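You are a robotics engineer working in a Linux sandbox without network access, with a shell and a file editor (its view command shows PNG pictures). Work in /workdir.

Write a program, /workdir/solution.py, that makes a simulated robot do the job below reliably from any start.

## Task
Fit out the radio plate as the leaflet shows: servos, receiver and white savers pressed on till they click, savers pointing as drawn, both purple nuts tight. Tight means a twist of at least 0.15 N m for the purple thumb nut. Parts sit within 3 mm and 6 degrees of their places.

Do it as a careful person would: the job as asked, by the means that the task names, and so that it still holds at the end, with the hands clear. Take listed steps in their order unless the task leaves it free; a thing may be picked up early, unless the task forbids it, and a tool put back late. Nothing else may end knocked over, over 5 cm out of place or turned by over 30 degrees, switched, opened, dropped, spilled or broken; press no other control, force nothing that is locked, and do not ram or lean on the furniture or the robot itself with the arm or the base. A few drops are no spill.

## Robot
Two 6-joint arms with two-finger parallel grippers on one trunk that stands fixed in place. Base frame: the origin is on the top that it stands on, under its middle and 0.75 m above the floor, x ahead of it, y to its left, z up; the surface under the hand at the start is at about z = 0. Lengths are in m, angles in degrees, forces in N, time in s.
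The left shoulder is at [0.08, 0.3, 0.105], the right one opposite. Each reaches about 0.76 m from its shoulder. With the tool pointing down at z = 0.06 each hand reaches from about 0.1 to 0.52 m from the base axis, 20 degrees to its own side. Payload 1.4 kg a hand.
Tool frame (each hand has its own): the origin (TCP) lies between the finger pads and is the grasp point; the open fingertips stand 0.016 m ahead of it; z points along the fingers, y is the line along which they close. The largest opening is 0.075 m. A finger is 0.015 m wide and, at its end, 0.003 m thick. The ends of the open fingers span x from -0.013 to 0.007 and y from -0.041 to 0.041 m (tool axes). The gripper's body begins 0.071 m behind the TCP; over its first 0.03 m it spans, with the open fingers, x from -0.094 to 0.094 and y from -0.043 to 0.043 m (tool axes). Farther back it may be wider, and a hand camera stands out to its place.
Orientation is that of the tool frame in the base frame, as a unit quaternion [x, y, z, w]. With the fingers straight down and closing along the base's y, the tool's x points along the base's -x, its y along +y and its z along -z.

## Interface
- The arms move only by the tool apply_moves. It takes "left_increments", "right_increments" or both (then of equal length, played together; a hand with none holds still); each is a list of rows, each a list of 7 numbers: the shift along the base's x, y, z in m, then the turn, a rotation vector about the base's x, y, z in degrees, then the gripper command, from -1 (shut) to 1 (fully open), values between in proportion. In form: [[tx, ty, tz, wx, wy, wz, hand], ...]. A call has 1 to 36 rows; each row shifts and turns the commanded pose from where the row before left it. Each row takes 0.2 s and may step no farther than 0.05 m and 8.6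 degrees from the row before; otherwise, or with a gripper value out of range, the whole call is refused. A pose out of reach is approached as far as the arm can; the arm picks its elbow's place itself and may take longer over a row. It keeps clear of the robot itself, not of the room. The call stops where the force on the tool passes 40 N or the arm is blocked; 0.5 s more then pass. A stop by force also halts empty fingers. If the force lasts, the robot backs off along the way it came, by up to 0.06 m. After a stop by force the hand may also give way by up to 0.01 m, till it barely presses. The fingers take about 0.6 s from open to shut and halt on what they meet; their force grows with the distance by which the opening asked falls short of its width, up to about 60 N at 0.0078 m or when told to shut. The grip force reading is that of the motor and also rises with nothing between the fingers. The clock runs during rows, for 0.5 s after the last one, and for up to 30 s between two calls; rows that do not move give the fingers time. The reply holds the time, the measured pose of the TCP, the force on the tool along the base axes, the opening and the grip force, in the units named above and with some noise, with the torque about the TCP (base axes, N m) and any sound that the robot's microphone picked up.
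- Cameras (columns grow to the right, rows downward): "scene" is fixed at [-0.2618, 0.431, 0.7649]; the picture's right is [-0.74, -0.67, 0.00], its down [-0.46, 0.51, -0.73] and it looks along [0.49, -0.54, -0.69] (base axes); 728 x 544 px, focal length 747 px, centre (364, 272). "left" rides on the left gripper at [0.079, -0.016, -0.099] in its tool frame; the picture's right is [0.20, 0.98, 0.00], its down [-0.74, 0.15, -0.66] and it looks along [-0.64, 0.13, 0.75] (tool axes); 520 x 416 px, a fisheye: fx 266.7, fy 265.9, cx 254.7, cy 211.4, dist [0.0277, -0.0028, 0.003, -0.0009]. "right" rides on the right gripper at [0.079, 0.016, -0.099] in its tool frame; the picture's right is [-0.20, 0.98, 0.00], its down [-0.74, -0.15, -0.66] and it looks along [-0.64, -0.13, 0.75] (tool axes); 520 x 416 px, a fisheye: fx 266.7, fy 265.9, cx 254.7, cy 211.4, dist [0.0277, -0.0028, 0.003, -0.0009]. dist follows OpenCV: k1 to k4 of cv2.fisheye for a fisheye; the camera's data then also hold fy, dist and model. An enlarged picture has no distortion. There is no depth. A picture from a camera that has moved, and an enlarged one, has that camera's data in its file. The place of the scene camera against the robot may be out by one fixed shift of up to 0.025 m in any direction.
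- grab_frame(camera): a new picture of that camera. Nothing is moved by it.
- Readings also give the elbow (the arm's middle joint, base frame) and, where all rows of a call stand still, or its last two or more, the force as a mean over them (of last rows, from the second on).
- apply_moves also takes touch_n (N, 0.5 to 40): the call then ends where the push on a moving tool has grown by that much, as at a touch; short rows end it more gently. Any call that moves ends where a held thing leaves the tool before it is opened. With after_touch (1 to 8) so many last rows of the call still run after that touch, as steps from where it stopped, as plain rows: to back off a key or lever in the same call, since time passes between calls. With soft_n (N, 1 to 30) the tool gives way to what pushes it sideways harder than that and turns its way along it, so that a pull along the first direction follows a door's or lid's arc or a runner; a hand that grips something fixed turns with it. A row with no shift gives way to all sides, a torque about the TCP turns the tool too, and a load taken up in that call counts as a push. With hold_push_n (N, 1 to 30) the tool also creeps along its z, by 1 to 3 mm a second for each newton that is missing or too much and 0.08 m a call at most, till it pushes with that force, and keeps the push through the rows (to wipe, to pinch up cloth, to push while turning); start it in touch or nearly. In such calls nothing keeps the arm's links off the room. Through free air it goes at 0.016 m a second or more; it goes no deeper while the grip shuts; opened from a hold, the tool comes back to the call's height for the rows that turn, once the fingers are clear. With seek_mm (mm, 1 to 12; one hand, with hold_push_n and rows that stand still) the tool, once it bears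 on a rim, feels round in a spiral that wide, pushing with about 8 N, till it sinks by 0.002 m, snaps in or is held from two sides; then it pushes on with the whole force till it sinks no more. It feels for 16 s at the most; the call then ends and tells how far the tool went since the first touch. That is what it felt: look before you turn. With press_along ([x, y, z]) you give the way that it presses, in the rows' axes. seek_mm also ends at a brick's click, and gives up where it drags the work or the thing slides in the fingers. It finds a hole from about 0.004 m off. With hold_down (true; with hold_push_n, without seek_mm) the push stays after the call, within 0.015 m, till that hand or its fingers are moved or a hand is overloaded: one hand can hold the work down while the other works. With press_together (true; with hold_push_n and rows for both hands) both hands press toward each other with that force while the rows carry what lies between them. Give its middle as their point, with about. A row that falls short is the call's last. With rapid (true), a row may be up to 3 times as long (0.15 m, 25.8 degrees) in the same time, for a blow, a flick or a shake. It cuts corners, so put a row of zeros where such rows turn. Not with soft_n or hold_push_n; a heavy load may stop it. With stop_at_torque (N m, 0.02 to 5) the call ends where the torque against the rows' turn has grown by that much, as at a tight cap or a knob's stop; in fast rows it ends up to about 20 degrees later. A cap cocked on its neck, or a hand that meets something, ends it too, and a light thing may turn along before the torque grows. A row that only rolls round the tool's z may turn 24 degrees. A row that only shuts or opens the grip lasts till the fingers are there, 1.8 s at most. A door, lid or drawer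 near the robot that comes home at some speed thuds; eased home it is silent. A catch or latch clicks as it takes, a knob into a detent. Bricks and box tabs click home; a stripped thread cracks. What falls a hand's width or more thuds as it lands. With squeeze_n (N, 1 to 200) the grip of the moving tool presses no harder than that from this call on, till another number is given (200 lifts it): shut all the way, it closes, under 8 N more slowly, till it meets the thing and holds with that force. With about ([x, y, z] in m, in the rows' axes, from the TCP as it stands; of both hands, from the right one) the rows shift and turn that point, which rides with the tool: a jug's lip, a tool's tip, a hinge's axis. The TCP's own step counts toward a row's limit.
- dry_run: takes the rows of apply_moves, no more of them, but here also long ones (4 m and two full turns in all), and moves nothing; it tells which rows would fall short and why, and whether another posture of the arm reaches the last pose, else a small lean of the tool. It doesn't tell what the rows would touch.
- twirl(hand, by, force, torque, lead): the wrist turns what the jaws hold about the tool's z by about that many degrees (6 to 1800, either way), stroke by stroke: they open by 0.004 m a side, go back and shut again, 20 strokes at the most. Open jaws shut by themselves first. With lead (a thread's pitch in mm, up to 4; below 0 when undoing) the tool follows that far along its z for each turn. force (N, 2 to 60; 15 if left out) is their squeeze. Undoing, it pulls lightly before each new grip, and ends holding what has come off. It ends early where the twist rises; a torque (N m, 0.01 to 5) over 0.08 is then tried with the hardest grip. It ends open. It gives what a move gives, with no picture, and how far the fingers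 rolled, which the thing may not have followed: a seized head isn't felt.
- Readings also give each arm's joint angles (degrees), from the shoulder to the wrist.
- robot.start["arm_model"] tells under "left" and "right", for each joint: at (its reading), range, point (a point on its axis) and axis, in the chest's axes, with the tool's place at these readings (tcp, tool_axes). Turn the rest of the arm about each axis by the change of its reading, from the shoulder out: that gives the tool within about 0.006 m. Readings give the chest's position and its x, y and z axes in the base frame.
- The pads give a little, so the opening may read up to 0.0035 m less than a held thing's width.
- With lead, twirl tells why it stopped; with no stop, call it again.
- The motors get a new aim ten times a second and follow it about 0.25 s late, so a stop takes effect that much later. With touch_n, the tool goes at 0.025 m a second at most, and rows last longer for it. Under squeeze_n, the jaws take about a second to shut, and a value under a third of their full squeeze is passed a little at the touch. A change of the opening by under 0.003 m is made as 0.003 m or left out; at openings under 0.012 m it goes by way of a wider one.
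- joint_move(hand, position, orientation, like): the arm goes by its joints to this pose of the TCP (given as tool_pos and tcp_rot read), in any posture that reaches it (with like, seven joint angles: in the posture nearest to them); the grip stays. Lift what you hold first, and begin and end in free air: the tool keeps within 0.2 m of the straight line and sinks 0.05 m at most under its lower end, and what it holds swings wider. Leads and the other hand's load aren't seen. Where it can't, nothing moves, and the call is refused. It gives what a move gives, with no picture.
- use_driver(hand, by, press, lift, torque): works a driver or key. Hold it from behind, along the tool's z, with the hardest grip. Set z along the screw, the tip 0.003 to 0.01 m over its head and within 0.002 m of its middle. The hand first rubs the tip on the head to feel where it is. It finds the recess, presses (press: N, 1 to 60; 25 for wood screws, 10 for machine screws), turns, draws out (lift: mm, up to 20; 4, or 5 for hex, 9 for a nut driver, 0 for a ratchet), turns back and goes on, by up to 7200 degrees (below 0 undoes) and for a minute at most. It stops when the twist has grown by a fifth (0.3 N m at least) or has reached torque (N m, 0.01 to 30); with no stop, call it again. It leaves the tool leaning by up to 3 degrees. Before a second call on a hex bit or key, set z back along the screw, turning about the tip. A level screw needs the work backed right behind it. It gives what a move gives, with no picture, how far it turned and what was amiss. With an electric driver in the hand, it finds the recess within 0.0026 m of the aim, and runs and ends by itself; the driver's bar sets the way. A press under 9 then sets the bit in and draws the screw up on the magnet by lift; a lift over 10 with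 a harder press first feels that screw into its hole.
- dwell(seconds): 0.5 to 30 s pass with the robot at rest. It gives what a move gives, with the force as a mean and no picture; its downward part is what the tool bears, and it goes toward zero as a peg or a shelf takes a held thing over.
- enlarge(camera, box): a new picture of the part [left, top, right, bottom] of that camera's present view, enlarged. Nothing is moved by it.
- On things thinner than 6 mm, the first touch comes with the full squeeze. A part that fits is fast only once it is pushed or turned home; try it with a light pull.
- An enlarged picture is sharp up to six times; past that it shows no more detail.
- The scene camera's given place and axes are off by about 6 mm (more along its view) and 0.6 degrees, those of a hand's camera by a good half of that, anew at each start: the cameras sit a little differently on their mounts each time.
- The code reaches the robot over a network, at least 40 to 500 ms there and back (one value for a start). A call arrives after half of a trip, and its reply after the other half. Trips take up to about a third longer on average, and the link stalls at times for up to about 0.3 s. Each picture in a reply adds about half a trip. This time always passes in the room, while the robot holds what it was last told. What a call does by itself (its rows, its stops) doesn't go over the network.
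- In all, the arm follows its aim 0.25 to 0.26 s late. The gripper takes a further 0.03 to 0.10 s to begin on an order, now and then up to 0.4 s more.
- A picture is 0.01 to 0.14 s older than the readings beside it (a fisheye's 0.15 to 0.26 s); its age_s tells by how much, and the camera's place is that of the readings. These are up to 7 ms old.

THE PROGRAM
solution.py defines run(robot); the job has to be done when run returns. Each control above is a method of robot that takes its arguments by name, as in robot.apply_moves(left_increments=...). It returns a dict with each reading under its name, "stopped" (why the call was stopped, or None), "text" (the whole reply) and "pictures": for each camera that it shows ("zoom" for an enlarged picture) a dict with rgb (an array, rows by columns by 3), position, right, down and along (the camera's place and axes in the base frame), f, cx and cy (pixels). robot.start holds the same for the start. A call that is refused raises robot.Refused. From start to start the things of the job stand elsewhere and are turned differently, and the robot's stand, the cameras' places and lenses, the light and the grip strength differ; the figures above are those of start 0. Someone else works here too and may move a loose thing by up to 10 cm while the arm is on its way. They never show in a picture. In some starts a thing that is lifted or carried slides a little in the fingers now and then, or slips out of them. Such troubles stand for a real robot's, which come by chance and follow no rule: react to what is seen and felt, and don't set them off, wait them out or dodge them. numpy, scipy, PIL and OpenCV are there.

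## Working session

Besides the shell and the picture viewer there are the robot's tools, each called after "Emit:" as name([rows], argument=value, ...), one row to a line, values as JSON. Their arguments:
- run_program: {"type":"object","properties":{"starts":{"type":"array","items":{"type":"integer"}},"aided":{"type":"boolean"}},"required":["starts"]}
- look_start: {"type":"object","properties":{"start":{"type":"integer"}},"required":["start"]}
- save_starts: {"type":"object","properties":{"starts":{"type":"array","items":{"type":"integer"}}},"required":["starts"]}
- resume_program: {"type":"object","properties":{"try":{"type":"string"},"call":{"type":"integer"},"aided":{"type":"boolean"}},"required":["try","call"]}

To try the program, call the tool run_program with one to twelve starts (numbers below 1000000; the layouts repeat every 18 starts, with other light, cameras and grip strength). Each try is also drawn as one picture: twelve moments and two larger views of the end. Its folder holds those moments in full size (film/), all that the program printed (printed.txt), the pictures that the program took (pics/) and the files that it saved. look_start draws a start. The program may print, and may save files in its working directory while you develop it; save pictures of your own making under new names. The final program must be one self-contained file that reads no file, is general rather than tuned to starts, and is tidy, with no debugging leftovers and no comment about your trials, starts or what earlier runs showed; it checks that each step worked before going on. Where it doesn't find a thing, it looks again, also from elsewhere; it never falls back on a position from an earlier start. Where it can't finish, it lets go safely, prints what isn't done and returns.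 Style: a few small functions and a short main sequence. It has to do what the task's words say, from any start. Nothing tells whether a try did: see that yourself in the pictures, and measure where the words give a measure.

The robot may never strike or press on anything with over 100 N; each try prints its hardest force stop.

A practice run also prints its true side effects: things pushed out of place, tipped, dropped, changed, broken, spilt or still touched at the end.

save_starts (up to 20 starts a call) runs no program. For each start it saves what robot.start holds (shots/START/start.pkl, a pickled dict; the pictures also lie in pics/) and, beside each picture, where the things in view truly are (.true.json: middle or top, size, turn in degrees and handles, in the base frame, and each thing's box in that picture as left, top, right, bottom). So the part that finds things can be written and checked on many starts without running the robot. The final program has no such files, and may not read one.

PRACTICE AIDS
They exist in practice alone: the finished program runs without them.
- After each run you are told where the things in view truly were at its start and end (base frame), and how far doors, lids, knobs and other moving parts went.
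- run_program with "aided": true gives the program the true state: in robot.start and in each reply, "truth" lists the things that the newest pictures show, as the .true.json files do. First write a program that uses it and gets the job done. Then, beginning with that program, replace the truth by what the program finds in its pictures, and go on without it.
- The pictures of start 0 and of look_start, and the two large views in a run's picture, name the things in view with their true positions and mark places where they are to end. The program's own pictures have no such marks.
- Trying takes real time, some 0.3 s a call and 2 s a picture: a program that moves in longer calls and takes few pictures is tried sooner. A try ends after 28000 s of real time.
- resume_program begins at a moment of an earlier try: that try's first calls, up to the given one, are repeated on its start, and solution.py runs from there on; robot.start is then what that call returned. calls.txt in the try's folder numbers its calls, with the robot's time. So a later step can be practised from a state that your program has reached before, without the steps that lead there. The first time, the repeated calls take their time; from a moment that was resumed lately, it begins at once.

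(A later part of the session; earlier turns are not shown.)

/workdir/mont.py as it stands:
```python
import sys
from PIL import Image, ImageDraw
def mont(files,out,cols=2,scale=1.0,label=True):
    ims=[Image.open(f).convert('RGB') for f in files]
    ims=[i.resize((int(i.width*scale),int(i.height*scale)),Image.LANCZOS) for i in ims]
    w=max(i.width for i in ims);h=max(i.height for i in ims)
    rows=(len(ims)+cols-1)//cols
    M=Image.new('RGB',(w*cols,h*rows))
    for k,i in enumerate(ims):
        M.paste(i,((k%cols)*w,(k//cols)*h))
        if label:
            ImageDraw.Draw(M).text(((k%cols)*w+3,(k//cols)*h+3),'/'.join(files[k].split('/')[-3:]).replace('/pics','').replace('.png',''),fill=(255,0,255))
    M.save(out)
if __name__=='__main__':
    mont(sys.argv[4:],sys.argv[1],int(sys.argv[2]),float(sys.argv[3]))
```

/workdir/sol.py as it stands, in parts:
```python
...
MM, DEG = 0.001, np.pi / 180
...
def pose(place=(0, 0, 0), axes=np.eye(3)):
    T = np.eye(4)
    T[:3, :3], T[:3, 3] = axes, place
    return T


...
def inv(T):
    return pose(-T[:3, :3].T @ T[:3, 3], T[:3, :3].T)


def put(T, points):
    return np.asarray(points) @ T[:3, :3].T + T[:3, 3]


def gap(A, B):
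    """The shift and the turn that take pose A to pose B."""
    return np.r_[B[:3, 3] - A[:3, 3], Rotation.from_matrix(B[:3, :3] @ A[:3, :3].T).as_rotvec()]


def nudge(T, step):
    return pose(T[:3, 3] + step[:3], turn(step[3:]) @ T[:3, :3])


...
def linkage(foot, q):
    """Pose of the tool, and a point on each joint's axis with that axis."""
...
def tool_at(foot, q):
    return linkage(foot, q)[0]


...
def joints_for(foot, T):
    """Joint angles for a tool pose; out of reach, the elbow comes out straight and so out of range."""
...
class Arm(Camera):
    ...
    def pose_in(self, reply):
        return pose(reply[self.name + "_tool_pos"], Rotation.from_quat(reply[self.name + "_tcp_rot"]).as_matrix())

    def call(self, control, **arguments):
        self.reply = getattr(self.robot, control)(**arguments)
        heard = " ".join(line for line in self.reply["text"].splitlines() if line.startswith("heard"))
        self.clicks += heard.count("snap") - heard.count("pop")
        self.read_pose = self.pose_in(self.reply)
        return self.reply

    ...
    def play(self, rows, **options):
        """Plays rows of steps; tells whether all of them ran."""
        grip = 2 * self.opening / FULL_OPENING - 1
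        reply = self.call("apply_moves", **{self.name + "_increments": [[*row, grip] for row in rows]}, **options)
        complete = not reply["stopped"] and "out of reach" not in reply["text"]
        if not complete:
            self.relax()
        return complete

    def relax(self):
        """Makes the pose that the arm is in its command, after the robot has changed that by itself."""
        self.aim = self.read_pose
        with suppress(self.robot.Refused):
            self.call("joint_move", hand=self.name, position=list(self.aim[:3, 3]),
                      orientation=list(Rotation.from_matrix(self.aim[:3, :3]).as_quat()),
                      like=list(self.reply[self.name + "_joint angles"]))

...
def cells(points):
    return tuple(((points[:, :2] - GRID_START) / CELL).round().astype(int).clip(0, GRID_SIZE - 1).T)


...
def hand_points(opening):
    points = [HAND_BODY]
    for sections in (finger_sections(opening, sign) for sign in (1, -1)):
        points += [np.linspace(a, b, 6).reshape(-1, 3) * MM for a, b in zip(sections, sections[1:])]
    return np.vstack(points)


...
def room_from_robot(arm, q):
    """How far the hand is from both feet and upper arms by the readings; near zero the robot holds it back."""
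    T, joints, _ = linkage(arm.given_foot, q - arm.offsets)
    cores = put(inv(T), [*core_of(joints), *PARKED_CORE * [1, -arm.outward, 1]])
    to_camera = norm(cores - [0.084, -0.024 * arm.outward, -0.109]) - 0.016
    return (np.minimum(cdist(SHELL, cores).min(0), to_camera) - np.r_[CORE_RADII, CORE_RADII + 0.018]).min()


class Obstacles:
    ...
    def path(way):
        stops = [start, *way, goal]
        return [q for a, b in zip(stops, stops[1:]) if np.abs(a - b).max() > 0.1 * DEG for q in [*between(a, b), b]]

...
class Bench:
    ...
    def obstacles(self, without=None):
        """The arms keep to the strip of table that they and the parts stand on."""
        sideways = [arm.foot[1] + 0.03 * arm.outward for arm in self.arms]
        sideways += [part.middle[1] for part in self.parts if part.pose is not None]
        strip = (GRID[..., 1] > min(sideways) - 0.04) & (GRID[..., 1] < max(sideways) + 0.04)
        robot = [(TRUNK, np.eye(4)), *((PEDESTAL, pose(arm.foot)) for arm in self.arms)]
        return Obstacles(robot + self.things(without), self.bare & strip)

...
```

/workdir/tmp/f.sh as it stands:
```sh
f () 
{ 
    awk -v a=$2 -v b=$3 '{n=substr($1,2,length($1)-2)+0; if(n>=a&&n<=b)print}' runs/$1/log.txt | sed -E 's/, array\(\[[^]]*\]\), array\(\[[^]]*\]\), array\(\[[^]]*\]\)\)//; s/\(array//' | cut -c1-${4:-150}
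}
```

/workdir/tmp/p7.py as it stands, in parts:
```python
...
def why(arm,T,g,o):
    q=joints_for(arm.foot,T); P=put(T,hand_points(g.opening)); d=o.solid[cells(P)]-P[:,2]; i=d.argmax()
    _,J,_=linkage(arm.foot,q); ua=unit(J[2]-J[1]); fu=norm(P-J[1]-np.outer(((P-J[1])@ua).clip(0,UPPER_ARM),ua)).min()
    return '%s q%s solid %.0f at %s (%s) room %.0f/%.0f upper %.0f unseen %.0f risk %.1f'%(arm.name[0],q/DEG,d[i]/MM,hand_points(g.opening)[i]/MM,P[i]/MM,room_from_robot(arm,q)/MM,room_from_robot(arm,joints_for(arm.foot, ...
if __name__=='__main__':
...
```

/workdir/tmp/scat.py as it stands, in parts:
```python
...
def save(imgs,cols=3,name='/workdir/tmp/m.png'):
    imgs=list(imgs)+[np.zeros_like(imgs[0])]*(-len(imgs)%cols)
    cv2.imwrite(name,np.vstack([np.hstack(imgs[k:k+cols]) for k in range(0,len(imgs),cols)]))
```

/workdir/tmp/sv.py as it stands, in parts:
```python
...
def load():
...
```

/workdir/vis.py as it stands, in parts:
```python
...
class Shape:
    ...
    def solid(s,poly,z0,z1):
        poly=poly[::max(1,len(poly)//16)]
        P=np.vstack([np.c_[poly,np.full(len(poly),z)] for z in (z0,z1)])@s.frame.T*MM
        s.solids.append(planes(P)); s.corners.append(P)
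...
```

```bash
cd /workdir; . tmp/f.sh; f 041_start231 60 72 330; echo; f 041_start231 180 190 330; cat tmp/geo.py; cat dev.py | head -120
```

```text
[66] see_held score 0.73/336 [ 0.9 -0.1  0.6  0.4 -0.9 -0.5] 1.5s
[67]   >> apply_moves stopped in row 35 (right hand): the force on the tool passed its limit at 43 N (the readings are from after the stop); the commanded pose is now the measured one
[68] SETBACK a move was cut short
[68] SETBACK a move was cut short

[181]   >> apply_moves heard: snap
[181] press 12 [ 0.4 -0.1 -0.8 -0.  -0.  -0. ] [-0.1, -1.9, 6.1]
[183] CHECKPOINT 4
[183] STEP 5 t 354.3
[184] PLAN orange battery right 30 [0. 0.] [160. -80.   0.]
[185]   >> apply_moves stopped in row 20 (right hand): the force on the tool passed its limit at 40 N (the readings are from after the stop); the commanded pose is now the measured one
[186] SETBACK a move was cut short
[186] SETBACK a move was cut short
from sol import *; from harness import load; import sys,pickle
np.set_printoptions(precision=1,suppress=True,linewidth=220)
run=sys.argv[1]; b=pickle.load(open('runs/%s/ck_1.pkl'%run,'rb')); side=sys.argv[4] if len(sys.argv)>4 else 'right'
arm=[a for a in b.arms if a.name==side][0]
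for n,name,k,r in load('runs/'+run):
    if int(sys.argv[2])<=n<=int(sys.argv[3]) and side+'_tool_pos' in r:
        q=joints_for(arm.given_foot,arm.pose_in(r))+arm.offsets; T,P,A=linkage(arm.foot,q)
        H=put(T,HAND_BODY)
        print(n,name[:5],'q',q/DEG,'tcp',T[:3,3]/MM,'elbow',P[2]/MM,'j4',P[3]/MM,'j5',P[4]/MM,'cam',(T@arm.mount)[:3,3]/MM,'low',H[H[:,2].argmin()]/MM,'F',r[side+'_contact_force'])
"""Development hooks: logging and overlays."""
import sys,time,os,pickle,traceback; sys.path.insert(0,'/workdir')
import sol
from sol import *
from harness import Log
from PIL import Image
np.set_printoptions(precision=1,suppress=True,linewidth=250)
U=np.r_[[MM]*3,[DEG]*3]
class S: n=0; robot=None; bench=None; step=0; truth={}
def say(*a):
    with open('log.txt','a') as f: print('[%d]'%S.robot.n,*a,file=f)
sol.say=say; sol.U=U
def overlay(tag,view,items,screens=()):
    img=view.rgb.copy()
    for shape,T in items:
        for u in visible_edges(shape,T,view,screens)[1]: cv2.circle(img,tuple(np.round(u*16).astype(int)),10,(0,255,0),-1,cv2.LINE_AA,4)
    cv2.putText(img,'%d %s'%(S.robot.n,tag),(3,16),0,.55,(255,0,255),2)
    os.makedirs('ov',exist_ok=True); Image.fromarray(img).save('ov/%04d_%s.jpg'%(S.robot.n,tag.split()[0]),quality=85)
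best={}
_M=Match.__init__
def M(self,sightings,start,prior,expected=None,screens=(),**k):
    _M(self,sightings,start,prior,expected,screens,**k)
    if 'm' not in best or self.score>best['m'].score: best.update(m=self,s=sightings,screens=screens,n=S.robot.n)
Match.__init__=M
def watch(cls,name,show):
    f=getattr(cls,name)
    def g(*a,**k):
        best.clear(); out=None; t=time.time(); ok=False
        try:
            out=f(*a,**k); ok=True; return out
        finally:
            if 'm' in best:
                m=best['m']; shape,view=best['s'][0]; overlay('%s %.2f'%(name,m.score),view,[(shape,m.pose)],best['screens'])
                if name.startswith('see'):
                    pic={k:v for k,v in S.pic.items() if k!='rgb'}
                    with open('fits.pkl','ab') as f_: pickle.dump(dict(n=S.robot.n,what=name,shape=getattr(shape,'tag','plate'),pic=pic,cam=view.pose,pose=m.pose,score=m.score,plate=a[0].plate,tool=a[1].tool,width=a[1].width),f_)
                say(name,'score %.2f/%d'%(m.score,m.support),show(out,*a) if ok else 'FAILED','%.1fs'%(time.time()-t))
    setattr(cls,name,g)
watch(Arm,'find_mount',lambda o,arm:arm.mount[:3,3]/MM)
watch(Bench,'find_plate',lambda o,b:b.state[18:]/[MM,MM,DEG])
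watch(Bench,'identify',lambda o,b,c,part,s:part.name)
watch(Bench,'see_plate',lambda o,b,arm,*a:(gap(b.plate,o)/U,b.state[18:]/[MM,MM,DEG],arm.offsets/DEG,(arm.foot-arm.given_foot)/MM))
watch(Bench,'see_loose',lambda o,b,arm,part,*a:part.middle/MM)
watch(Bench,'see_held',lambda o,b,arm,part,held:gap(held,o)/U)
watch(Bench,'see_placed',lambda o,*a:'')
_call=Arm.call
PLAIN=('stops so far','left_','right_','chest','t:','right joints','left joints')
def call(self,control,**k):
    if S.robot.n>S.limit: say('CALL LIMIT'); raise Stop()
    r=_call(self,control,**k); extra=[l for l in r['text'].split('\n') if not l.startswith(PLAIN)]
    if extra: say('  >>',control,' | '.join(extra))
    return r
Arm.call=call
def wrap(robot):
    S.robot=Log(robot); return S.robot
def tell(robot,*keys):
    r=robot.grab_frame(camera='scene')
    say('truth',[(t['name'][:9],t['centre'],t['yaw'],t['tilt']) for t in r.get('truth',[]) if t['name'].startswith(keys)])
_View=View.__init__
def V(self,picture,cam):
    _View(self,picture,cam); S.pic=picture
View.__init__=V
_Part=Part.__init__
def P_(self,name,shape,*a,**k):
    _Part(self,name,shape,*a,**k); shape.tag=name.split()[1]
Part.__init__=P_
_off=Carry.offset
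def off(self,place):
    o=_off(self,place); say('OFF',self.part.name[:8],o/U,'F',self.arm.reply[self.arm.name+'_contact_force'],'de %.1f'%(self.depth_error/MM)); return o
Carry.offset=off
_press=Arm.press
def press(self,f):
    T=self.tool; _press(self,f); say('press',f,gap(T,self.tool)/U,self.reply[self.name+'_contact_force'])
Arm.press=press
def mapimg(b,name):
    o=b.obstacles(); img=np.zeros((*GRID_SIZE,3),np.uint8); img[b.bare]=(200,170,110); img[~b.bare]=np.clip(o.unseen[~b.bare,None]*[900,0,0]+60,0,255); img[o.known>0]=(0,0,255)
    Image.fromarray(img[::-1,::-1][60:430,130:800]).save(name)
def checkpoint(tag,b):
    hold=[b.scene,*b.arms]; r=b.scene.robot
    for a in hold: a.robot=None
    pickle.dump(b,open('ck_%s.pkl'%tag,'wb')); say('CHECKPOINT',tag)
    for a in hold: a.robot=r
def restore(robot,run,tag):
    """The bench as saved, with freshly built parts."""
    b=pickle.load(open('/workdir/runs/%s/ck_%s.pkl'%(run,tag),'rb'))
    for a in [b.scene,*b.arms]: a.robot=robot
    return b
_attempt=sol.attempt
def attempt(bench,name,step,*a):
    if S.step==0 and getattr(S,'resume',None):
        old=restore(S.robot,S.resume[0],S.resume[1])
        for p,q in zip(bench.parts,old.parts): p.pose,p.place,p.turned=q.pose,q.place,getattr(q,'turned',0)
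        old.parts=bench.parts; bench.__dict__.update(old.__dict__)
    S.step+=1; S.bench=bench
    if getattr(S,'resume',None) and S.step<=S.resume[1]: return
    if S.step>S.last: raise Stop()
    if S.step in S.skip: return
    say('STEP',S.step,'t',max(x.reply['t'] for x in bench.arms)); _attempt(bench,name,step,*a); checkpoint(S.step,bench)
    if S.step==1:
        mapimg(bench,'map.png'); T=S.robot.start.get('truth',[])
        for p in bench.parts:
            if p.pose is None: say('FOUND',p.name,None); continue
            c=[t for t in T if t['name'].startswith(p.colour)]
            if c:
                t=min(c,key=lambda t:norm(p.middle-t['centre'])); say('FOUND',p.name,(p.middle-t['centre'])/MM,'yaw %d'%((np.arctan2(*p.pose[1::-1,1])/DEG-90-t['yaw']+180)%360-180))
sol.attempt=attempt
class Stop(Exception): pass
def go(robot,last=99,resume=None,skip=(),limit=1100):
    S.last,S.resume,S.skip,S.limit=last,resume,skip,limit
    try: sol.run(wrap(robot))
    except Stop: pass
    except Exception: say(traceback.format_exc()); print(traceback.format_exc()[-600:])
```

```bash
cd /workdir; cat > tmp/rows.py <<'EOF'
"""Joint commands of a call, row by row."""
from sol import *; from harness import load; import sys,pickle
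np.set_printoptions(precision=0,suppress=True,linewidth=220,floatmode='fixed')
run=sys.argv[1]; N=int(sys.argv[2]); b=pickle.load(open('runs/%s/ck_1.pkl'%run,'rb')); side=sys.argv[3] if len(sys.argv)>3 else 'right'
arm=[a for a in b.arms if a.name==side][0]; prev=None
for n,name,k,r in load('runs/'+run):
    if n==N:
        T=arm.pose_in(prev)
        for i,row in enumerate(k[side+'_increments']):
            row=np.array(row); T=nudge(T,np.r_[row[:3],row[3:6]*DEG]); q=joints_for(arm.given_foot,T); Tt,P,A=linkage(arm.foot,q+arm.offsets); H=put(Tt,hand_points(.04))
            print(i+1,q/DEG,'tcp',Tt[:3,3]/MM,'low',H[H[:,2].argmin()]/MM,'room %.0f'%(room_from_robot(arm,q+arm.offsets)/MM))
        print(r[side+'_joint angles'],r[side+'_contact_force'],r[side+'_moment'],r[side+'_tool_pos'])
    if side+'_tool_pos' in r: prev=r
EOF
./py tmp/rows.py 041_start231 67 | tail -18; ./py tmp/rows.py 041_start231 185 | head -26;  ./py tmp/rows.py 041_start231 185 | tail -1; grep -c "passed its limit" runs/03[5-9]*/log.txt runs/04*/log.txt | grep -v ":0"
```

```text
20 [ 24.   4. 110.  63.  72.  24.] tcp [ 272. -126.   97.] low [ 279. -143.   74.] room 124
21 [ 24.   5. 112.  63.  70.  26.] tcp [ 265. -125.   90.] low [ 269. -141.   66.] room 126
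22 [ 24.   5. 114.  62.  69.  28.] tcp [ 257. -124.   84.] low [ 259. -140.   60.] room 127
23 [ 23.   6. 115.  62.  67.  31.] tcp [ 249. -122.   78.] low [ 250. -138.   54.] room 129
24 [ 23.   6. 117.  62.  66.  33.] tcp [ 241. -121.   73.] low [ 240. -137.   49.] room 126
25 [ 23.   6. 119.  61.  64.  35.] tcp [ 234. -120.   68.] low [ 230. -135.   44.] room 118
26 [ 22.   7. 121.  61.  62.  38.] tcp [ 226. -118.   64.] low [ 220. -134.   40.] room 111
27 [ 22.   7. 123.  60.  61.  40.] tcp [ 219. -117.   60.] low [ 211. -132.   36.] room 104
28 [ 22.   8. 125.  60.  59.  43.] tcp [ 211. -116.   56.] low [ 201. -131.   34.] room 98
29 [ 21.   8. 127.  60.  57.  45.] tcp [ 204. -115.   53.] low [ 192. -129.   31.] room 93
30 [ 21.   9. 128.  59.  56.  48.] tcp [ 197. -114.   50.] low [ 183. -128.   29.] room 88
31 [ 21.   9. 130.  59.  54.  50.] tcp [ 190. -113.   48.] low [ 174. -126.   27.] room 83
32 [ 20.  10. 132.  59.  52.  52.] tcp [ 183. -112.   46.] low [ 166. -125.   26.] room 79
33 [ 20.  10. 134.  58.  51.  55.] tcp [ 177. -111.   44.] low [ 157. -123.   26.] room 76
34 [ 20.  11. 136.  58.  49.  57.] tcp [ 170. -111.   42.] low [ 218. -226.   23.] room 74
35 [ 20.  11. 138.  57.  48.  60.] tcp [ 164. -110.   41.] low [ 273. -169.   17.] room 71
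36 [ 20.  11. 138.  57.  48.  60.] tcp [ 164. -110.   41.] low [ 273. -169.   17.] room 71
[20.8, 0.9, 0.0, 119.9, 57.8, 57.5, 50.0] [-1.9, -1.7, 3.6] [-0.4, -0.28, 0.03] [0.2448, -0.1044, 0.0981]
1 [27. 17. 86. 74. 91. 26.] tcp [ 341. -135.  118.] low [ 337. -158.  101.] room 147
2 [28. 14. 86. 74. 90. 26.] tcp [ 340. -131.  137.] low [ 338. -152.  120.] room 148
3 [28. 10. 86. 73. 90. 26.] tcp [ 339. -127.  158.] low [ 338. -148.  139.] room 150
4 [29.  6. 86. 72. 90. 26.] tcp [ 336. -124.  178.] low [ 337. -144.  159.] room 151
5 [29.  2. 86. 71. 89. 26.] tcp [ 332. -122.  199.] low [ 334. -141.  179.] room 153
6 [30. -1. 86. 70. 89. 26.] tcp [ 327. -120.  220.] low [ 331. -139.  199.] room 155
7 [30. -1. 86. 70. 89. 26.] tcp [ 327. -120.  220.] low [ 331. -139.  199.] room 155
8 [28. -1. 89. 71. 89. 26.] tcp [ 322. -130.  201.] low [ 324. -149.  181.] room 149
9 [27.  0. 92. 71. 88. 25.] tcp [ 317. -140.  183.] low [ 317. -160.  162.] room 143
10 [25.  1. 96. 72. 87. 25.] tcp [ 307. -152.  158.] low [ 305. -173.  138.] room 135
11 [ 23.   2. 100.  72.  86.  25.] tcp [ 297. -164.  138.] low [ 293. -185.  118.] room 127
12 [ 21.   2. 104.  72.  85.  25.] tcp [ 285. -176.  121.] low [ 279. -196.  102.] room 119
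13 [ 19.   3. 108.  72.  84.  25.] tcp [ 272. -187.  105.] low [ 275. -208.   87.] room 111
14 [ 17.   3. 112.  72.  82.  25.] tcp [ 256. -197.   92.] low [ 258. -218.   73.] room 104
15 [ 15.   3. 116.  72.  81.  25.] tcp [ 240. -206.   79.] low [ 239. -227.   60.] room 95
16 [ 12.   4. 120.  72.  80.  25.] tcp [ 223. -213.   68.] low [ 219. -235.   50.] room 84
17 [ 10.   4. 124.  72.  79.  25.] tcp [ 205. -220.   59.] low [ 199. -241.   41.] room 66
18 [  8.   5. 127.  72.  78.  24.] tcp [ 186. -225.   52.] low [ 178. -246.   34.] room 48
19 [  6.   5. 131.  72.  77.  24.] tcp [ 166. -229.   46.] low [ 156. -250.   28.] room 30
20 [  4.   5. 135.  72.  76.  24.] tcp [ 146. -231.   42.] low [ 153. -209.   24.] room 13
21 [  4.   5. 135.  72.  76.  24.] tcp [ 146. -231.   42.] low [ 153. -209.   24.] room 13
22 [  4.   5. 135.  72.  76.  24.] tcp [ 146. -231.   42.] low [ 153. -209.   24.] room 13
23 [  4.   5. 135.  72.  76.  24.] tcp [ 146. -231.   42.] low [ 153. -209.   24.] room 13
24 [  4.   5. 135.  72.  76.  24.] tcp [ 146. -231.   42.] low [ 153. -209.   24.] room 13
[9.5, 0.5, 0.0, 123.9, 73.6, 78.7, 25.8] [-1.3, -1.2, 0.1] [0.12, -0.19, -0.02] [0.1977, -0.225, 0.0703]
[9.5, 0.5, 0.0, 123.9, 73.6, 78.7, 25.8] [-1.3, -1.2, 0.1] [0.12, -0.19, -0.02] [0.1977, -0.225, 0.0703]
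runs/041_start231/log.txt:2
```

View /workdir/shots/15/pics/000_scene.png

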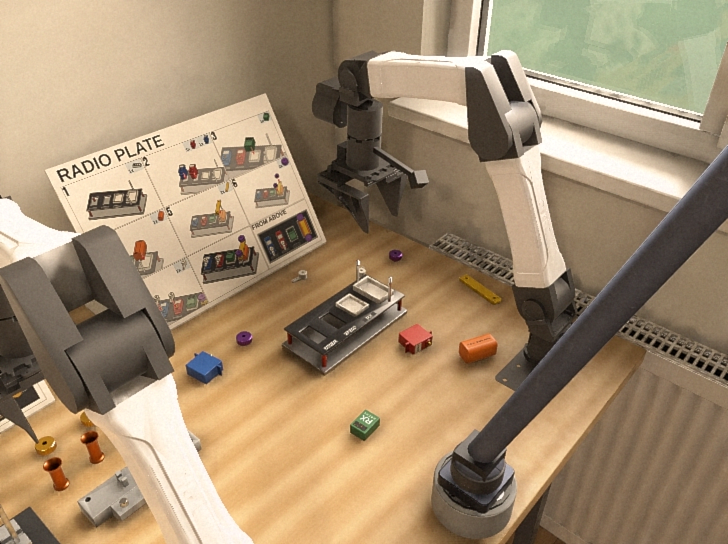

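```bash
cd /workdir; cat > tmp/clear.py <<'EOF'
"""Clearance of the hand at the commanded end of a call."""
from sol import *; from harness import load; import sys,pickle
np.set_printoptions(precision=0,suppress=True,linewidth=220,floatmode='fixed')
run=sys.argv[1]; N=int(sys.argv[2]); b=pickle.load(open('runs/%s/ck_%s.pkl'%(run,sys.argv[3]),'rb')); side='right'
arm=b.arms[0]; prev=None
print('plate',b.state[18:]/[MM,MM,DEG],'offs',arm.offsets/DEG,(arm.foot-arm.given_foot)/MM)
for p in b.parts: print(p.name,p.middle/MM,p.place is not None)
for n,name,k,r in load('runs/'+run):
    if n==N:
        T=arm.pose_in(prev)
        for i,row in enumerate(k[side+'_increments']):
            row=np.array(row); T=nudge(T,np.r_[row[:3],row[3:6]*DEG])
        q=joints_for(arm.given_foot,T); Tt,P,A=linkage(arm.foot,q+arm.offsets); hp=hand_points(.04); H=put(Tt,hp); o=b.obstacles()
        print('tool z',Tt[:3,2]*100,'joints',np.array(P)/MM)
        c=H[:,2]-o.solid[cells(H)]
        for i in np.argsort(c)[:12]: print(hp[i]/MM,H[i]/MM,'clear %.0f'%(c[i]/MM))
        print(r['text'])
    if side+'_tool_pos' in r: prev=r
EOF
./py tmp/clear.py 041_start231 67 1; ./py tmp/clear.py 041_start231 185 4 | tail -45; . tmp/f.sh; f 041_start231 56 100 200 | grep -v "score"
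```

```text
plate [ 340. -132.  -90.] offs [-1.  0. -1. -1. -0. -1.] [-6.  4. -2.]
blue servo [435.  79.  10.] False
red servo [ 234. -183.   10.] False
green receiver [180.   2.   9.] False
orange battery [ 147. -228.   14.] False
yellow bar [ 236. -369.    4.] False
purple nut [441.  -0.   8.] False
purple nut [ 409. -343.    8.] False
white saver [ 500. -178.    6.] False
white saver [ 428. -269.    6.] False
tool z [-50.  55. -67.] joints [[  54. -296.  103.]
 [  73. -289.  103.]
 [ 123. -272.  362.]
 [ 295. -215.  187.]
 [ 266. -224.  119.]
 [ 266. -224.  119.]]
[-94.   0. -71.] [ 239. -198.   18.] clear -2
[-90.  23. -71.] [ 255. -181.   21.] clear 1
[-84.  23. -65.] [ 249. -174.   21.] clear 1
[-77.  23. -59.] [ 243. -167.   22.] clear 2
[-64.  23. -46.] [ 232. -154.   23.] clear 4
[-74.  22. -71.] [ 248. -173.   33.] clear 13
[-74.   0. -71.] [ 231. -188.   33.] clear 13
[-94.  45. -71.] [ 273. -169.   17.] clear 25
[-94.  22. -71.] [ 256. -183.   18.] clear 26
[-94. -22. -71.] [ 222. -213.   19.] clear 27
[-94. -45. -71.] [ 205. -227.   20.] clear 28
[-90.  48. -71.] [ 274. -165.   20.] clear 28
t: 118.0
left_tool_pos: [0.3976, 0.2937, 0.1133]
left_tcp_rot: [-0.004, 1.0, -0.007, -0.006]
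left_contact_force: [-0.8, 0.4, 1.1]
left_moment: [0.02, 0.01, 0.0]
left_width: 0.0749
left_finger_force: 0.0
left_joint angles: [0.6, 25.3, 0.0, 76.4, 79.1, 89.2, 1.1]
left_elbow: [0.1929, 0.2992, 0.344]
right_tool_pos: [0.2448, -0.1044, 0.0981]
right_tcp_rot: [0.239, 0.93, 0.235, -0.152]
right_contact_force: [-1.9, -1.7, 3.6]
right_moment: [-0.4, -0.28, 0.03]
right_width: 0.0528
right_finger_force: 53.8
right_joint angles: [20.8, 0.9, 0.0, 119.9, 57.8, 57.5, 50.0]
right_elbow: [0.083, -0.2909, 0.369]
right joints allow a turn about the tool's z of: [70.0, -180.0]
chest position: [-0.0001, -0.0, 0.1049]
chest axes: [[1.0, 0.0, 0.0], [0.0, 1.0, 0.0], [0.0, 0.0, 1.0]]
stops so far: 1, the hardest at 43 N
stopped in row 35 (right hand): the force on the tool passed its limit at 43 N (the readings are from after the stop); the commanded pose is now the measured one
yellow bar [ 236. -369.    4.] False
purple nut [441.  -0.   8.] False
purple nut [ 409. -343.    8.] False
white saver [ 500. -178.    6.] False
white saver [ 428. -269.    6.] False
tool z [-52.  23. -82.] joints [[  54. -296.  107.]
 [  74. -294.  107.]
 [ 101. -293.  370.]
 [ 302. -282.  218.]
 [ 263. -284.  155.]
 [ 263. -284.  155.]]
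[-7. 23. 16.] [ 150. -209.   26.] clear -3
[-7. 20. 16.] [ 149. -212.   26.] clear -3
[ -7. -20.  16.] [ 132. -248.   26.] clear -2
[ -7. -23.  16.] [ 131. -251.   26.] clear -2
[-11.  24.  11.] [ 156. -211.   28.] clear -1
[-11.  20.  11.] [ 155. -214.   28.] clear -1
[-11. -20.  11.] [ 138. -251.   29.] clear -0
[-15.  25.   5.] [ 162. -213.   30.] clear 1
[-15.  20.   5.] [ 160. -217.   30.] clear 1
[-15. -20.   5.] [ 144. -254.   31.] clear 2
[-19.  26.  -0.] [ 169. -214.   32.] clear 3
[-19.  20.  -0.] [ 166. -220.   32.] clear 3
t: 362.3
left_tool_pos: [0.3976, 0.2938, 0.1134]
left_tcp_rot: [-0.004, 1.0, -0.007, -0.006]
left_contact_force: [-0.2, 0.2, -0.7]
left_moment: [-0.01, -0.01, 0.0]
left_width: 0.0749
left_finger_force: 0.1
left_joint angles: [0.6, 25.2, 0.0, 76.4, 79.1, 89.2, 1.1]
left_elbow: [0.1929, 0.2992, 0.344]
right_tool_pos: [0.1977, -0.225, 0.0703]
right_tcp_rot: [0.154, 0.971, 0.046, -0.178]
right_contact_force: [-1.3, -1.2, 0.1]
right_moment: [0.12, -0.19, -0.02]
right_width: 0.068
right_finger_force: 0.0
right_joint angles: [9.5, 0.5, 0.0, 123.9, 73.6, 78.7, 25.8]
right_elbow: [0.082, -0.2962, 0.369]
right joints allow a turn about the tool's z of: [90.0, -160.0]
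chest position: [-0.0001, -0.0, 0.1049]
chest axes: [[1.0, 0.0, 0.0], [0.0, 1.0, 0.0], [0.0, 0.0, 1.0]]
stops so far: 2, the hardest at 43 N
stopped in row 20 (right hand): the force on the tool passed its limit at 40 N (the readings are from after the stop); the commanded pose is now the measured one
[56] identify yellow bar [ 235.6 -364.6   10. ] 0.78/268
[56] CHECKPOINT 1
[56] FOUND blue servo [ 4.4  3.4 -0.1] yaw 69
[56] FOUND red servo [ 5.6  1.3 -0. ] yaw 69
[56] FOUND green receiver [ 4.   1.  -0.4] yaw 0
[56] FOUND orange battery [ 4.8  0.4 -0.6] yaw 0
[56] FOUND yellow bar [ 6.7  0.4 -0.1] yaw -179
[56] FOUND purple nut [ 5.   2.6 -0.5] yaw 57
[56] FOUND purple nut [ 7.2  2.  -0.5] yaw 116
[56] FOUND white saver [ 5.8  2.5 -0.4] yaw 0
[56] FOUND white saver [ 6.8  2.3 -0.4] yaw 0
[56] STEP 2 t 79.9
[57] PLAN blue servo right -45 [0. 0.] [ 160. -100.    0.]
[59] loose blue servo 0.78 0.78 [-0. -0.  0. -0. -0.  0.]
[67]   >> apply_moves stopped in row 35 (right hand): the force on the tool passed its limit at 43 N (the readings are from after the stop); the commanded pose is now the measured one
[68] SETBACK a move was cut short
[68] SETBACK a move was cut short
[80] PLAN blue servo right -12 [0. 0.] None
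[82] loose blue servo 0.75 0.75 [ 0.  0. -0.  0. -0.  0.]
[91] OFF blue ser [ 0.1 -4.8 80.6 -1.  -0.9  0.4] F [-3.1, -4.4, -3.4] de 0.0
[95] OFF blue ser [ 1.2 -0.7 27.8  0.2  0.1  0.3] F [0.2, -0.7, 0.6] de 0.0
[99] OFF blue ser [ 0.5  0.1 27.2 -0.1 -0.3 -0.2] F [0.0, -1.5, 1.4] de 0.0
```

```bash
cd /workdir; cat > tmp/aims.py <<'EOF'
"""Aim against reading, call by call."""
from sol import *; from harness import load; import sys,pickle
np.set_printoptions(precision=0,suppress=True,linewidth=220,floatmode='fixed')
run=sys.argv[1]; A,B=int(sys.argv[2]),int(sys.argv[3]); b=pickle.load(open('runs/%s/ck_1.pkl'%run,'rb')); side='right'
arm=b.arms[0]; T=None
for n,name,k,r in load('runs/'+run):
    if T is None and side+'_tool_pos' in r: T=arm.pose_in(r)
    if name=='apply_moves' and side+'_increments' in k:
        for row in k[side+'_increments']:
            row=np.array(row); T=nudge(T,np.r_[row[:3],row[3:6]*DEG])
        if A<=n<=B: print(n,len(k[side+'_increments']),'aim',T[:3,3]/MM,'read',np.array(r[side+'_tool_pos'])/MM,'gap',gap(arm.pose_in(r),T)/np.r_[[MM]*3,[DEG]*3],'w',r[side+'_width'],r[side+'_contact_force'])
    if name=='joint_move' and k['hand']==side:
        T=pose(k['position'],Rotation.from_quat(k['orientation']).as_matrix())
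        if A<=n<=B: print(n,'joint_move',T[:3,3]/MM)
EOF
./py tmp/aims.py 041_start231 56 80;  ./py tmp/aims.py 041_start231 178 200
```

```text
58 19 aim [434.  67.  44.] read [431.  59.  48.] gap [ 3.  8. -4.  1. -0.  1.] w 0.0695 [-5.1, -4.0, -0.9]
60 11 aim [432.  62.  19.] read [436.  61.  37.] gap [ -4.   0. -18.  -2.   1.  -0.] w 0.0695 [0.0, -0.2, 1.1]
61 12 aim [432.  62.  17.] read [435.  62.  35.] gap [ -3.  -0. -18.  -2.   1.  -0.] w 0.0695 [0.2, -1.1, 1.6]
62 12 aim [432.  62.  15.] read [436.  62.  32.] gap [ -4.   0. -17.  -2.   1.  -0.] w 0.0695 [0.7, -0.2, 1.7]
63 9 aim [430.  61.  -0.] read [434.  62.  18.] gap [ -4.  -0. -18.  -2.   1.   0.] w 0.0695 [0.3, -0.8, 1.9]
64 3 aim [430.  61.  -0.] read [434.  62.  18.] gap [ -4.  -0. -18.  -1.   1.  -0.] w 0.0528 [0.7, 0.0, 3.8]
65 9 aim [436.  65.  65.] read [432.  61.  41.] gap [ 3.  4. 24.  1. -2.  0.] w 0.0528 [0.8, 0.4, -2.8]
67 36 aim [ 162. -112.   66.] read [ 245. -104.   98.] gap [-82.  -8. -32.  -5.  33.  -9.] w 0.0528 [-1.9, -1.7, 3.6]
68 joint_move [ 245. -104.   98.]
69 joint_move [ 245. -104.   98.]
70 9 aim [ 247. -104.  139.] read [ 245. -105.  129.] gap [ 2.  1.  9.  1. -2.  0.] w 0.0528 [1.1, 0.9, -2.6]
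72 15 aim [ 300. -301.  218.] read [ 301. -298.  211.] gap [-1. -3.  7. -1. -1. -0.] w 0.0528 [-0.3, 1.0, -3.1]
73 19 aim [203. 134.  67.] read [201. 130.  64.] gap [ 2.  4.  2.  1.  1. -0.] w 0.0528 [-3.3, -3.3, -0.6]
75 11 aim [199. 126.  31.] read [204. 127.  43.] gap [ -4.  -1. -12.  -2.   1.   0.] w 0.0528 [0.8, -0.5, 1.7]
76 8 aim [200. 130.  28.] read [202. 128.  40.] gap [ -2.   2. -12.  -0.   0.   1.] w 0.0528 [-4.0, -4.3, 2.5]
77 joint_move [202. 128.  40.]
78 3 aim [202. 128.  40.] read [202. 128.  40.] gap [-1.  0. -1. -0.  0.  0.] w 0.0692 [1.2, 1.4, 0.2]
79 9 aim [204. 131.  88.] read [202. 128.  71.] gap [ 1.  3. 17.  2. -1.  0.] w 0.0692 [-0.2, 0.1, -2.8]
180 5 aim [ 333. -150.   57.] read [ 334. -149.   70.] gap [ -1.  -1. -13.  -1.   1.  -0.] w 0.0251 [3.5, 0.9, 7.5]
181 12 aim [ 333. -150.   57.] read [ 335. -149.   69.] gap [ -2.  -0. -12.  -1.   1.  -0.] w 0.0251 [-0.1, -1.9, 6.1]
182 3 aim [ 333. -150.   57.] read [ 334. -149.   66.] gap [-1. -1. -9. -1.  1. -0.] w 0.0331 [0.5, 0.2, 1.4]
183 9 aim [ 336. -148.  111.] read [ 334. -149.   98.] gap [ 2.  1. 12.  0. -2. -0.] w 0.0331 [1.0, 0.0, -2.2]
185 24 aim [ 145. -234.   57.] read [ 198. -225.   70.] gap [-53.  -9. -13.   1.  13.  -6.] w 0.068 [-1.3, -1.2, 0.1]
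186 joint_move [ 198. -225.   70.]
187 3 aim [ 198. -225.   70.] read [ 198. -225.   70.] gap [ 0. -0. -0. -0. -0.  0.] w 0.0749 [-0.1, -0.3, 0.5]
188 joint_move [ 198. -225.   70.]
189 9 aim [ 200. -224.  108.] read [ 198. -225.  102.] gap [ 2.  0.  6.  0. -1.  0.] w 0.0749 [-0.6, -0.2, -2.5]
191 11 aim [ 305. -301.  223.] read [ 302. -298.  215.] gap [ 4. -3.  8. -1. -2. -0.] w 0.0749 [0.5, 0.9, -1.4]
193 23 aim [ 153. -225.   59.] read [ 154. -219.   59.] gap [-1. -6. -0. -2.  1.  1.] w 0.0448 [0.9, -0.5, 1.0]
195 11 aim [ 153. -217.   40.] read [ 153. -214.   44.] gap [-1. -3. -4. -1. -1.  0.] w 0.0448 [0.1, -0.4, 2.0]
196 11 aim [ 152. -218.   40.] read [ 153. -216.   43.] gap [-1. -2. -3. -1. -0.  0.] w 0.0448 [0.9, -0.7, 1.2]
197 8 aim [ 152. -218.   27.] read [ 153. -215.   31.] gap [-1. -3. -4. -1. -0.  0.] w 0.0448 [0.2, -0.5, 1.8]
198 3 aim [ 152. -218.   27.] read [ 153. -215.   31.] gap [-1. -3. -4. -1. -0.  0.] w 0.0285 [1.4, 1.2, 4.1]
199 9 aim [ 156. -212.   68.] read [ 156. -212.   59.] gap [ 1. -0.  9. -0. -1.  0.] w 0.0285 [-0.3, -0.2, -2.8]
```

```bash
cd /workdir; cat > solution.py <<'EOF'
import sys; sys.path.insert(0,'/workdir')
import numpy as np
from harness import load
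from PIL import Image
def run(robot):
    N=67 if robot.start['t']<200 else 185
    rows=[k for n,name,k,r in load('/workdir/runs/041_start231') if n==N][0]['right_increments']
    first=24 if N==67 else 12
    robot.apply_moves(right_increments=rows[:first])
    for i,row in enumerate(rows[first:]):
        r=robot.apply_moves(right_increments=[row])
        print(first+i+1,r['right_tool_pos'],r['right_contact_force'],r['right_moment'],r['stopped'])
        if r['stopped']: break
        if i%3==2: Image.fromarray(robot.enlarge(camera='scene',box=[280,100,620,440])['pictures']['zoom']['rgb']).save('z%d.png'%(first+i+1))
EOF
```

```text
(no output)
```

Emit:
resume_program(try="041_start231", call=66, aided=true)

```text
start 231: the program ran to its end; ended at 129 s after 17 calls; force stops 0; side effects: radio blue servo is still touched; radio plate is still touched; picture: runs/042_start231/film.png
truly, at the start (base frame, m): radio plate middle [0.334, -0.134, 0.045], turned -90.0 degrees; orange battery pack middle [0.142, -0.228, 0.015], turned 155.0 degrees; yellow battery bar middle [0.229, -0.369, 0.004], turned -103.0 degrees; blue servo middle [0.431, 0.076, 0.01], turned 29.0 degrees; white servo saver middle [0.421, -0.271, 0.006], turned 35.0 degrees; red servo middle [0.228, -0.184, 0.01], turned -81.0 degrees; white servo saver middle [0.494, -0.18, 0.006], turned 170.0 degrees; green receiver middle [0.176, 0.001, 0.009], turned 4.0 degrees; purple thumb nut middle [0.436, -0.003, 0.008], turned -59.0 degrees; purple thumb nut middle [0.402, -0.345, 0.008], turned -117.0 degrees; intake trumpet middle [0.409, 0.273, 0.021], turned -90.0 degrees; intake trumpet middle [0.405, 0.325, 0.021], turned -90.0 degrees; intake trumpet middle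 [0.405, 0.221, 0.021], turned -90.0 degrees; brass thumb nut middle [0.47, 0.31, 0.008], turned -90.0 degrees; cylinder head middle [0.324, 0.25, 0.017], turned -90.0 degrees; brass thumb nut middle [0.47, 0.245, 0.008], turned -90.0 degrees
truly, at the end (base frame, m): radio plate middle [0.334, -0.134, 0.045], turned -90.0 degrees; orange battery pack middle [0.142, -0.228, 0.015], turned 155.0 degrees; yellow battery bar middle [0.229, -0.369, 0.004], turned -103.0 degrees; blue servo middle [0.252, -0.091, 0.083], turned -45.0 degrees; white servo saver middle [0.421, -0.271, 0.006], turned 35.0 degrees; red servo middle [0.228, -0.184, 0.01], turned -81.0 degrees; white servo saver middle [0.494, -0.18, 0.006], turned 170.0 degrees; green receiver middle [0.176, 0.001, 0.009], turned 4.0 degrees; purple thumb nut middle [0.436, -0.003, 0.008], turned -59.0 degrees; purple thumb nut middle [0.402, -0.345, 0.008], turned -117.0 degrees; intake trumpet middle [0.409, 0.273, 0.021], turned -90.0 degrees; intake trumpet middle [0.405, 0.325, 0.021], turned -90.0 degrees; intake trumpet middle [0.405, 0.221, 0.021], turned -90.0 degrees; brass thumb nut middle [0.47, 0.31, 0.008], turned -90.0 degrees; cylinder head middle [0.324, 0.25, 0.017], turned -90.0 degrees; brass thumb nut middle [0.47, 0.245, 0.008], turned -90.0 degrees
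25 [0.2331, -0.1234, 0.0933] [0.0, 0.4, 0.9] [-0.05, 0.02, 0.01] None
26 [0.2248, -0.1231, 0.0895] [-1.4, 0.6, 0.5] [-0.08, -0.01, 0.03] None
27 [0.224, -0.12, 0.0885] [2.5, 1.9, 9.4] [-0.93, -0.89, 0.21] None
28 [0.2263, -0.1172, 0.0896] [3.6, 0.5, 14.1] [-1.24, -1.09, 0.35] None
29 [0.2282, -0.1148, 0.0894] [3.7, -0.1, 18.8] [-1.83, -1.56, 0.48] None
30 [0.2305, -0.1122, 0.0901] [6.6, 1.1, 22.6] [-2.12, -1.69, 0.59] None
31 [0.2333, -0.1089, 0.0897] [7.0, 0.9, 26.5] [-2.47, -1.89, 0.69] None
32 [0.2364, -0.1067, 0.0919] [10.1, -1.6, 33.1] [-3.15, -2.24, 0.76] None
33 [0.2396, -0.1042, 0.0929] [10.7, -2.4, 37.4] [-3.75, -2.5, 0.8] None
34 [0.2461, -0.1016, 0.0981] [1.8, -0.5, 4.2] [-0.3, -0.18, 0.24] None
35 [0.2497, -0.0996, 0.0981] [5.1, -0.1, 8.5] [-0.96, -0.5, 0.37] None
36 [0.2506, -0.0991, 0.0981] [5.7, 0.8, 9.7] [-1.09, -0.57, 0.42] None
```

Emit:
resume_program(try="041_start231", call=184, aided=true)

```text
start 231: the program ran to its end; ended at 371 s after 17 calls; force stops 1, the hardest at 43 N; side effects: radio plate is still touched; picture: runs/043_start231/film.png
truly, at the start (base frame, m): radio plate middle [0.334, -0.134, 0.045], turned -90.0 degrees; orange battery pack middle [0.142, -0.228, 0.015], turned 155.0 degrees; yellow battery bar middle [0.229, -0.369, 0.004], turned -103.0 degrees; blue servo middle [0.431, 0.076, 0.01], turned 29.0 degrees; white servo saver middle [0.421, -0.271, 0.006], turned 35.0 degrees; red servo middle [0.228, -0.184, 0.01], turned -81.0 degrees; white servo saver middle [0.494, -0.18, 0.006], turned 170.0 degrees; green receiver middle [0.176, 0.001, 0.009], turned 4.0 degrees; purple thumb nut middle [0.436, -0.003, 0.008], turned -59.0 degrees; purple thumb nut middle [0.402, -0.345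, 0.008], turned -117.0 degrees; intake trumpet middle [0.409, 0.273, 0.021], turned -90.0 degrees; intake trumpet middle [0.405, 0.325, 0.021], turned -90.0 degrees; intake trumpet middle [0.405, 0.221, 0.021], turned -90.0 degrees; brass thumb nut middle [0.47, 0.31, 0.008], turned -90.0 degrees; cylinder head middle [0.324, 0.25, 0.017], turned -90.0 degrees; brass thumb nut middle [0.47, 0.245, 0.008], turned -90.0 degrees
truly, at the end (base frame, m): radio plate middle [0.334, -0.134, 0.045], turned -90.0 degrees; orange battery pack middle [0.142, -0.228, 0.015], turned 155.0 degrees; yellow battery bar middle [0.229, -0.369, 0.004], turned -103.0 degrees; blue servo middle [0.335, -0.06, 0.038], turned -91.0 degrees; white servo saver middle [0.421, -0.271, 0.006], turned 35.0 degrees; red servo middle [0.334, -0.104, 0.038], turned -91.0 degrees; white servo saver middle [0.494, -0.18, 0.006], turned 170.0 degrees; green receiver middle [0.334, -0.148, 0.052], turned -91.0 degrees; purple thumb nut middle [0.436, -0.003, 0.008], turned -59.0 degrees; purple thumb nut middle [0.402, -0.345, 0.008], turned -117.0 degrees; intake trumpet middle [0.409, 0.273, 0.021], turned -90.0 degrees; intake trumpet middle [0.405, 0.325, 0.021], turned -90.0 degrees; intake trumpet middle [0.405, 0.221, 0.021], turned -90.0 degrees; brass thumb nut middle [0.47, 0.31, 0.008], turned -90.0 degrees; cylinder head middle [0.324, 0.25, 0.017], turned -90.0 degrees; brass thumb nut middle [0.47, 0.245, 0.008], turned -90.0 degrees
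13 [0.2726, -0.1874, 0.1205] [-0.6, 0.4, 0.7] [-0.04, -0.08, -0.04] None
14 [0.2583, -0.199, 0.1062] [-0.6, -0.1, 1.6] [-0.04, -0.03, -0.05] None
15 [0.2416, -0.2069, 0.093] [-0.6, 1.8, 1.7] [-0.05, -0.03, -0.03] None
16 [0.2263, -0.2161, 0.082] [-1.0, 1.5, 1.0] [-0.07, -0.09, -0.02] None
17 [0.2077, -0.2231, 0.0729] [0.6, 0.8, 0.1] [-0.08, -0.07, -0.05] None
18 [0.1999, -0.2213, 0.0703] [3.2, 0.2, 8.8] [0.14, -0.72, -0.1] None
19 [0.1976, -0.2158, 0.0663] [4.7, 1.6, 14.1] [0.07, -1.24, 0.03] None
20 [0.1949, -0.2104, 0.0634] [6.8, 2.9, 19.8] [0.04, -1.74, 0.13] None
21 [0.1948, -0.2099, 0.0634] [7.9, 2.1, 19.4] [0.0, -1.73, 0.06] None
22 [0.1946, -0.2101, 0.0635] [6.8, 2.5, 19.1] [0.01, -1.69, 0.04] None
23 [0.1946, -0.2101, 0.0635] [7.0, 1.9, 19.0] [0.01, -1.7, 0.07] None
24 [0.1946, -0.2101, 0.0635] [7.9, 2.9, 18.8] [0.02, -1.72, 0.08] None
```

```bash
cd /workdir; ls runs/042_start231 runs/043_start231; python3 mont.py tmp/m.png 2 1 runs/042_start231/z27.png runs/042_start231/z33.png $(ls runs/043_start231/z*.png | head -3 | tail -2)
```

```text
runs/042_start231:
calls.txt
film
film.png
pics
printed.txt
solution.py
z27.png
z30.png
z33.png
z36.png

runs/043_start231:
calls.txt
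film
film.png
pics
printed.txt
solution.py
z15.png
z18.png
z21.png
z24.png
```

View /workdir/tmp/m.png

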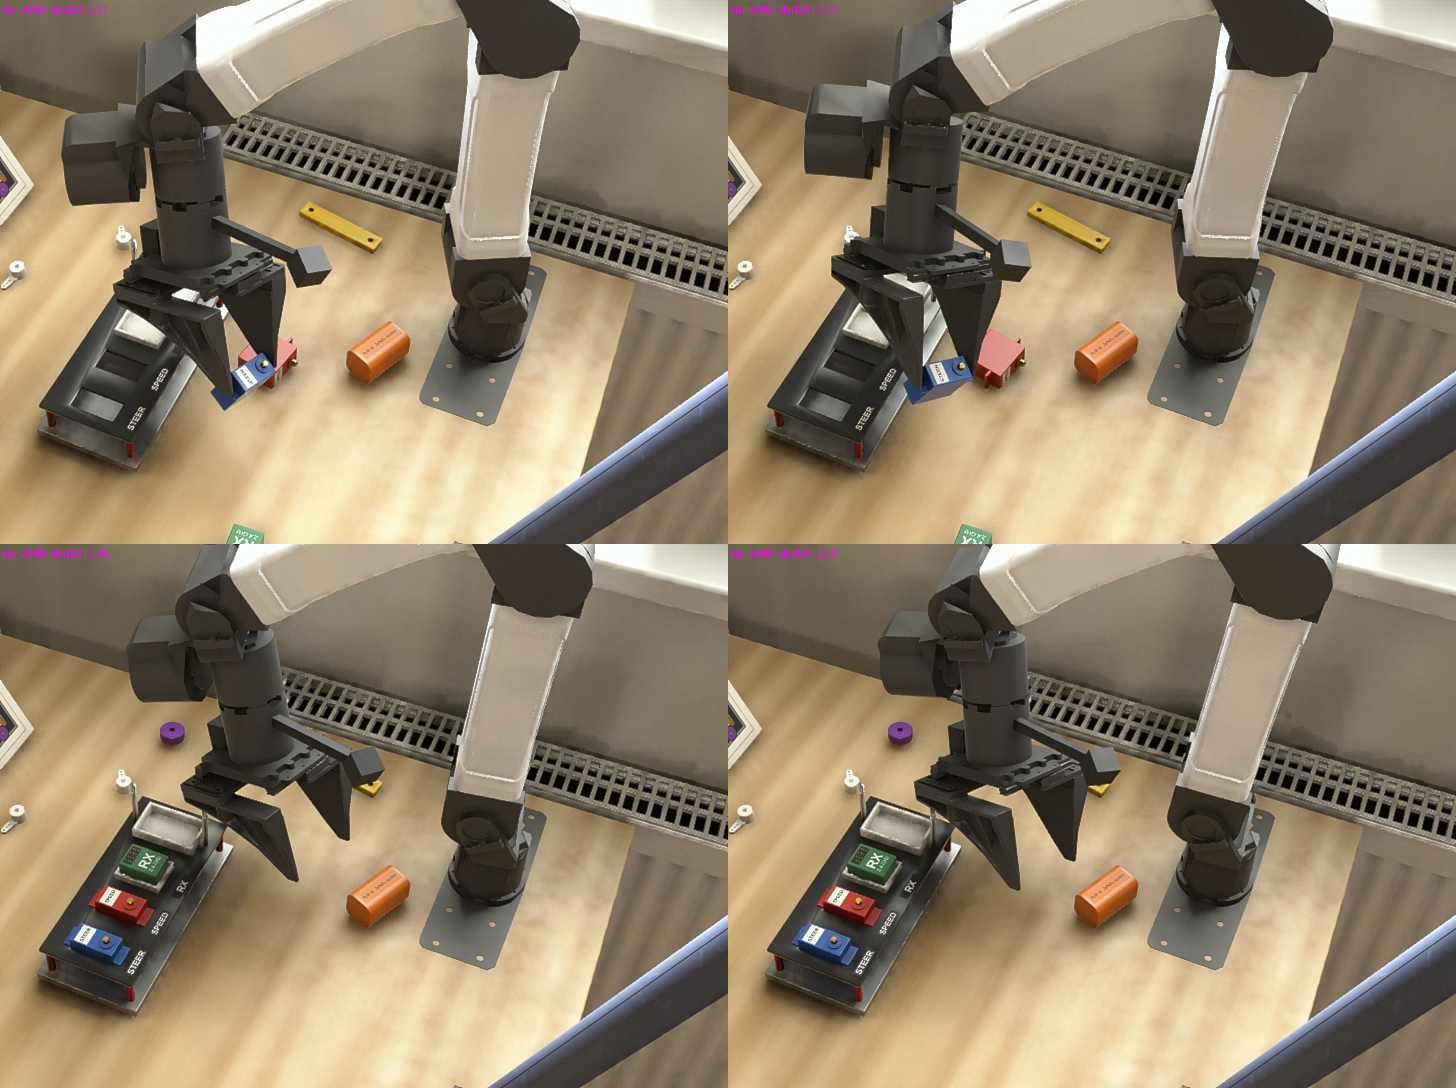

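```bash
cd /workdir; cat > tmp/stud.py <<'EOF'
from sol import *; from harness import load; import sys,pickle
np.set_printoptions(precision=0,suppress=True,linewidth=220,floatmode='fixed')
for N,ck,rows in ((67,1,(25,26,27,28)),(185,4,(16,17,18,19))):
    run='041_start231'; b=pickle.load(open('runs/%s/ck_%s.pkl'%(run,ck),'rb')); side='right'; arm=b.arms[0]; T=None
    for n,name,k,r in load('runs/'+run):
        if T is None and side+'_tool_pos' in r: T=arm.pose_in(r)
        if name=='apply_moves' and side+'_increments' in k:
            for i,row in enumerate(k[side+'_increments']):
                row=np.array(row); T=nudge(T,np.r_[row[:3],row[3:6]*DEG])
                if n==N and i+1 in rows:
                    Tt=tool_at(arm.foot,joints_for(arm.given_foot,T)+arm.offsets)
                    print(N,i+1,T[:3,3]/MM,put(inv(Tt)@b.plate,np.array([[66,35,90],[66,-35,90]])*MM).ravel()/MM)
        if name=='joint_move' and k['hand']==side: T=pose(k['position'],Rotation.from_quat(k['orientation']).as_matrix())
        if n==N: break
EOF
./py tmp/stud.py
```

```text
67 25 [ 232. -121.   91.] [-143.  -43.  -59.  -77.  -60.  -43.]
67 26 [ 224. -120.   87.] [-149.  -31.  -72.  -85.  -52.  -53.]
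67 27 [ 217. -119.   83.] [-152.  -19.  -84.  -91.  -44.  -63.]
67 28 [ 209. -118.   80.] [-155.   -6.  -96.  -96.  -35.  -73.]
185 16 [ 221. -217.   81.] [-135.   52.  -42.  -69.   35.  -25.]
185 17 [ 203. -223.   73.] [-141.   70.  -65.  -77.   50.  -43.]
185 18 [ 184. -228.   66.] [-144.   88.  -88.  -83.   65.  -62.]
185 19 [ 164. -232.   61.] [-145.  106. -110.  -88.   80.  -80.]
```

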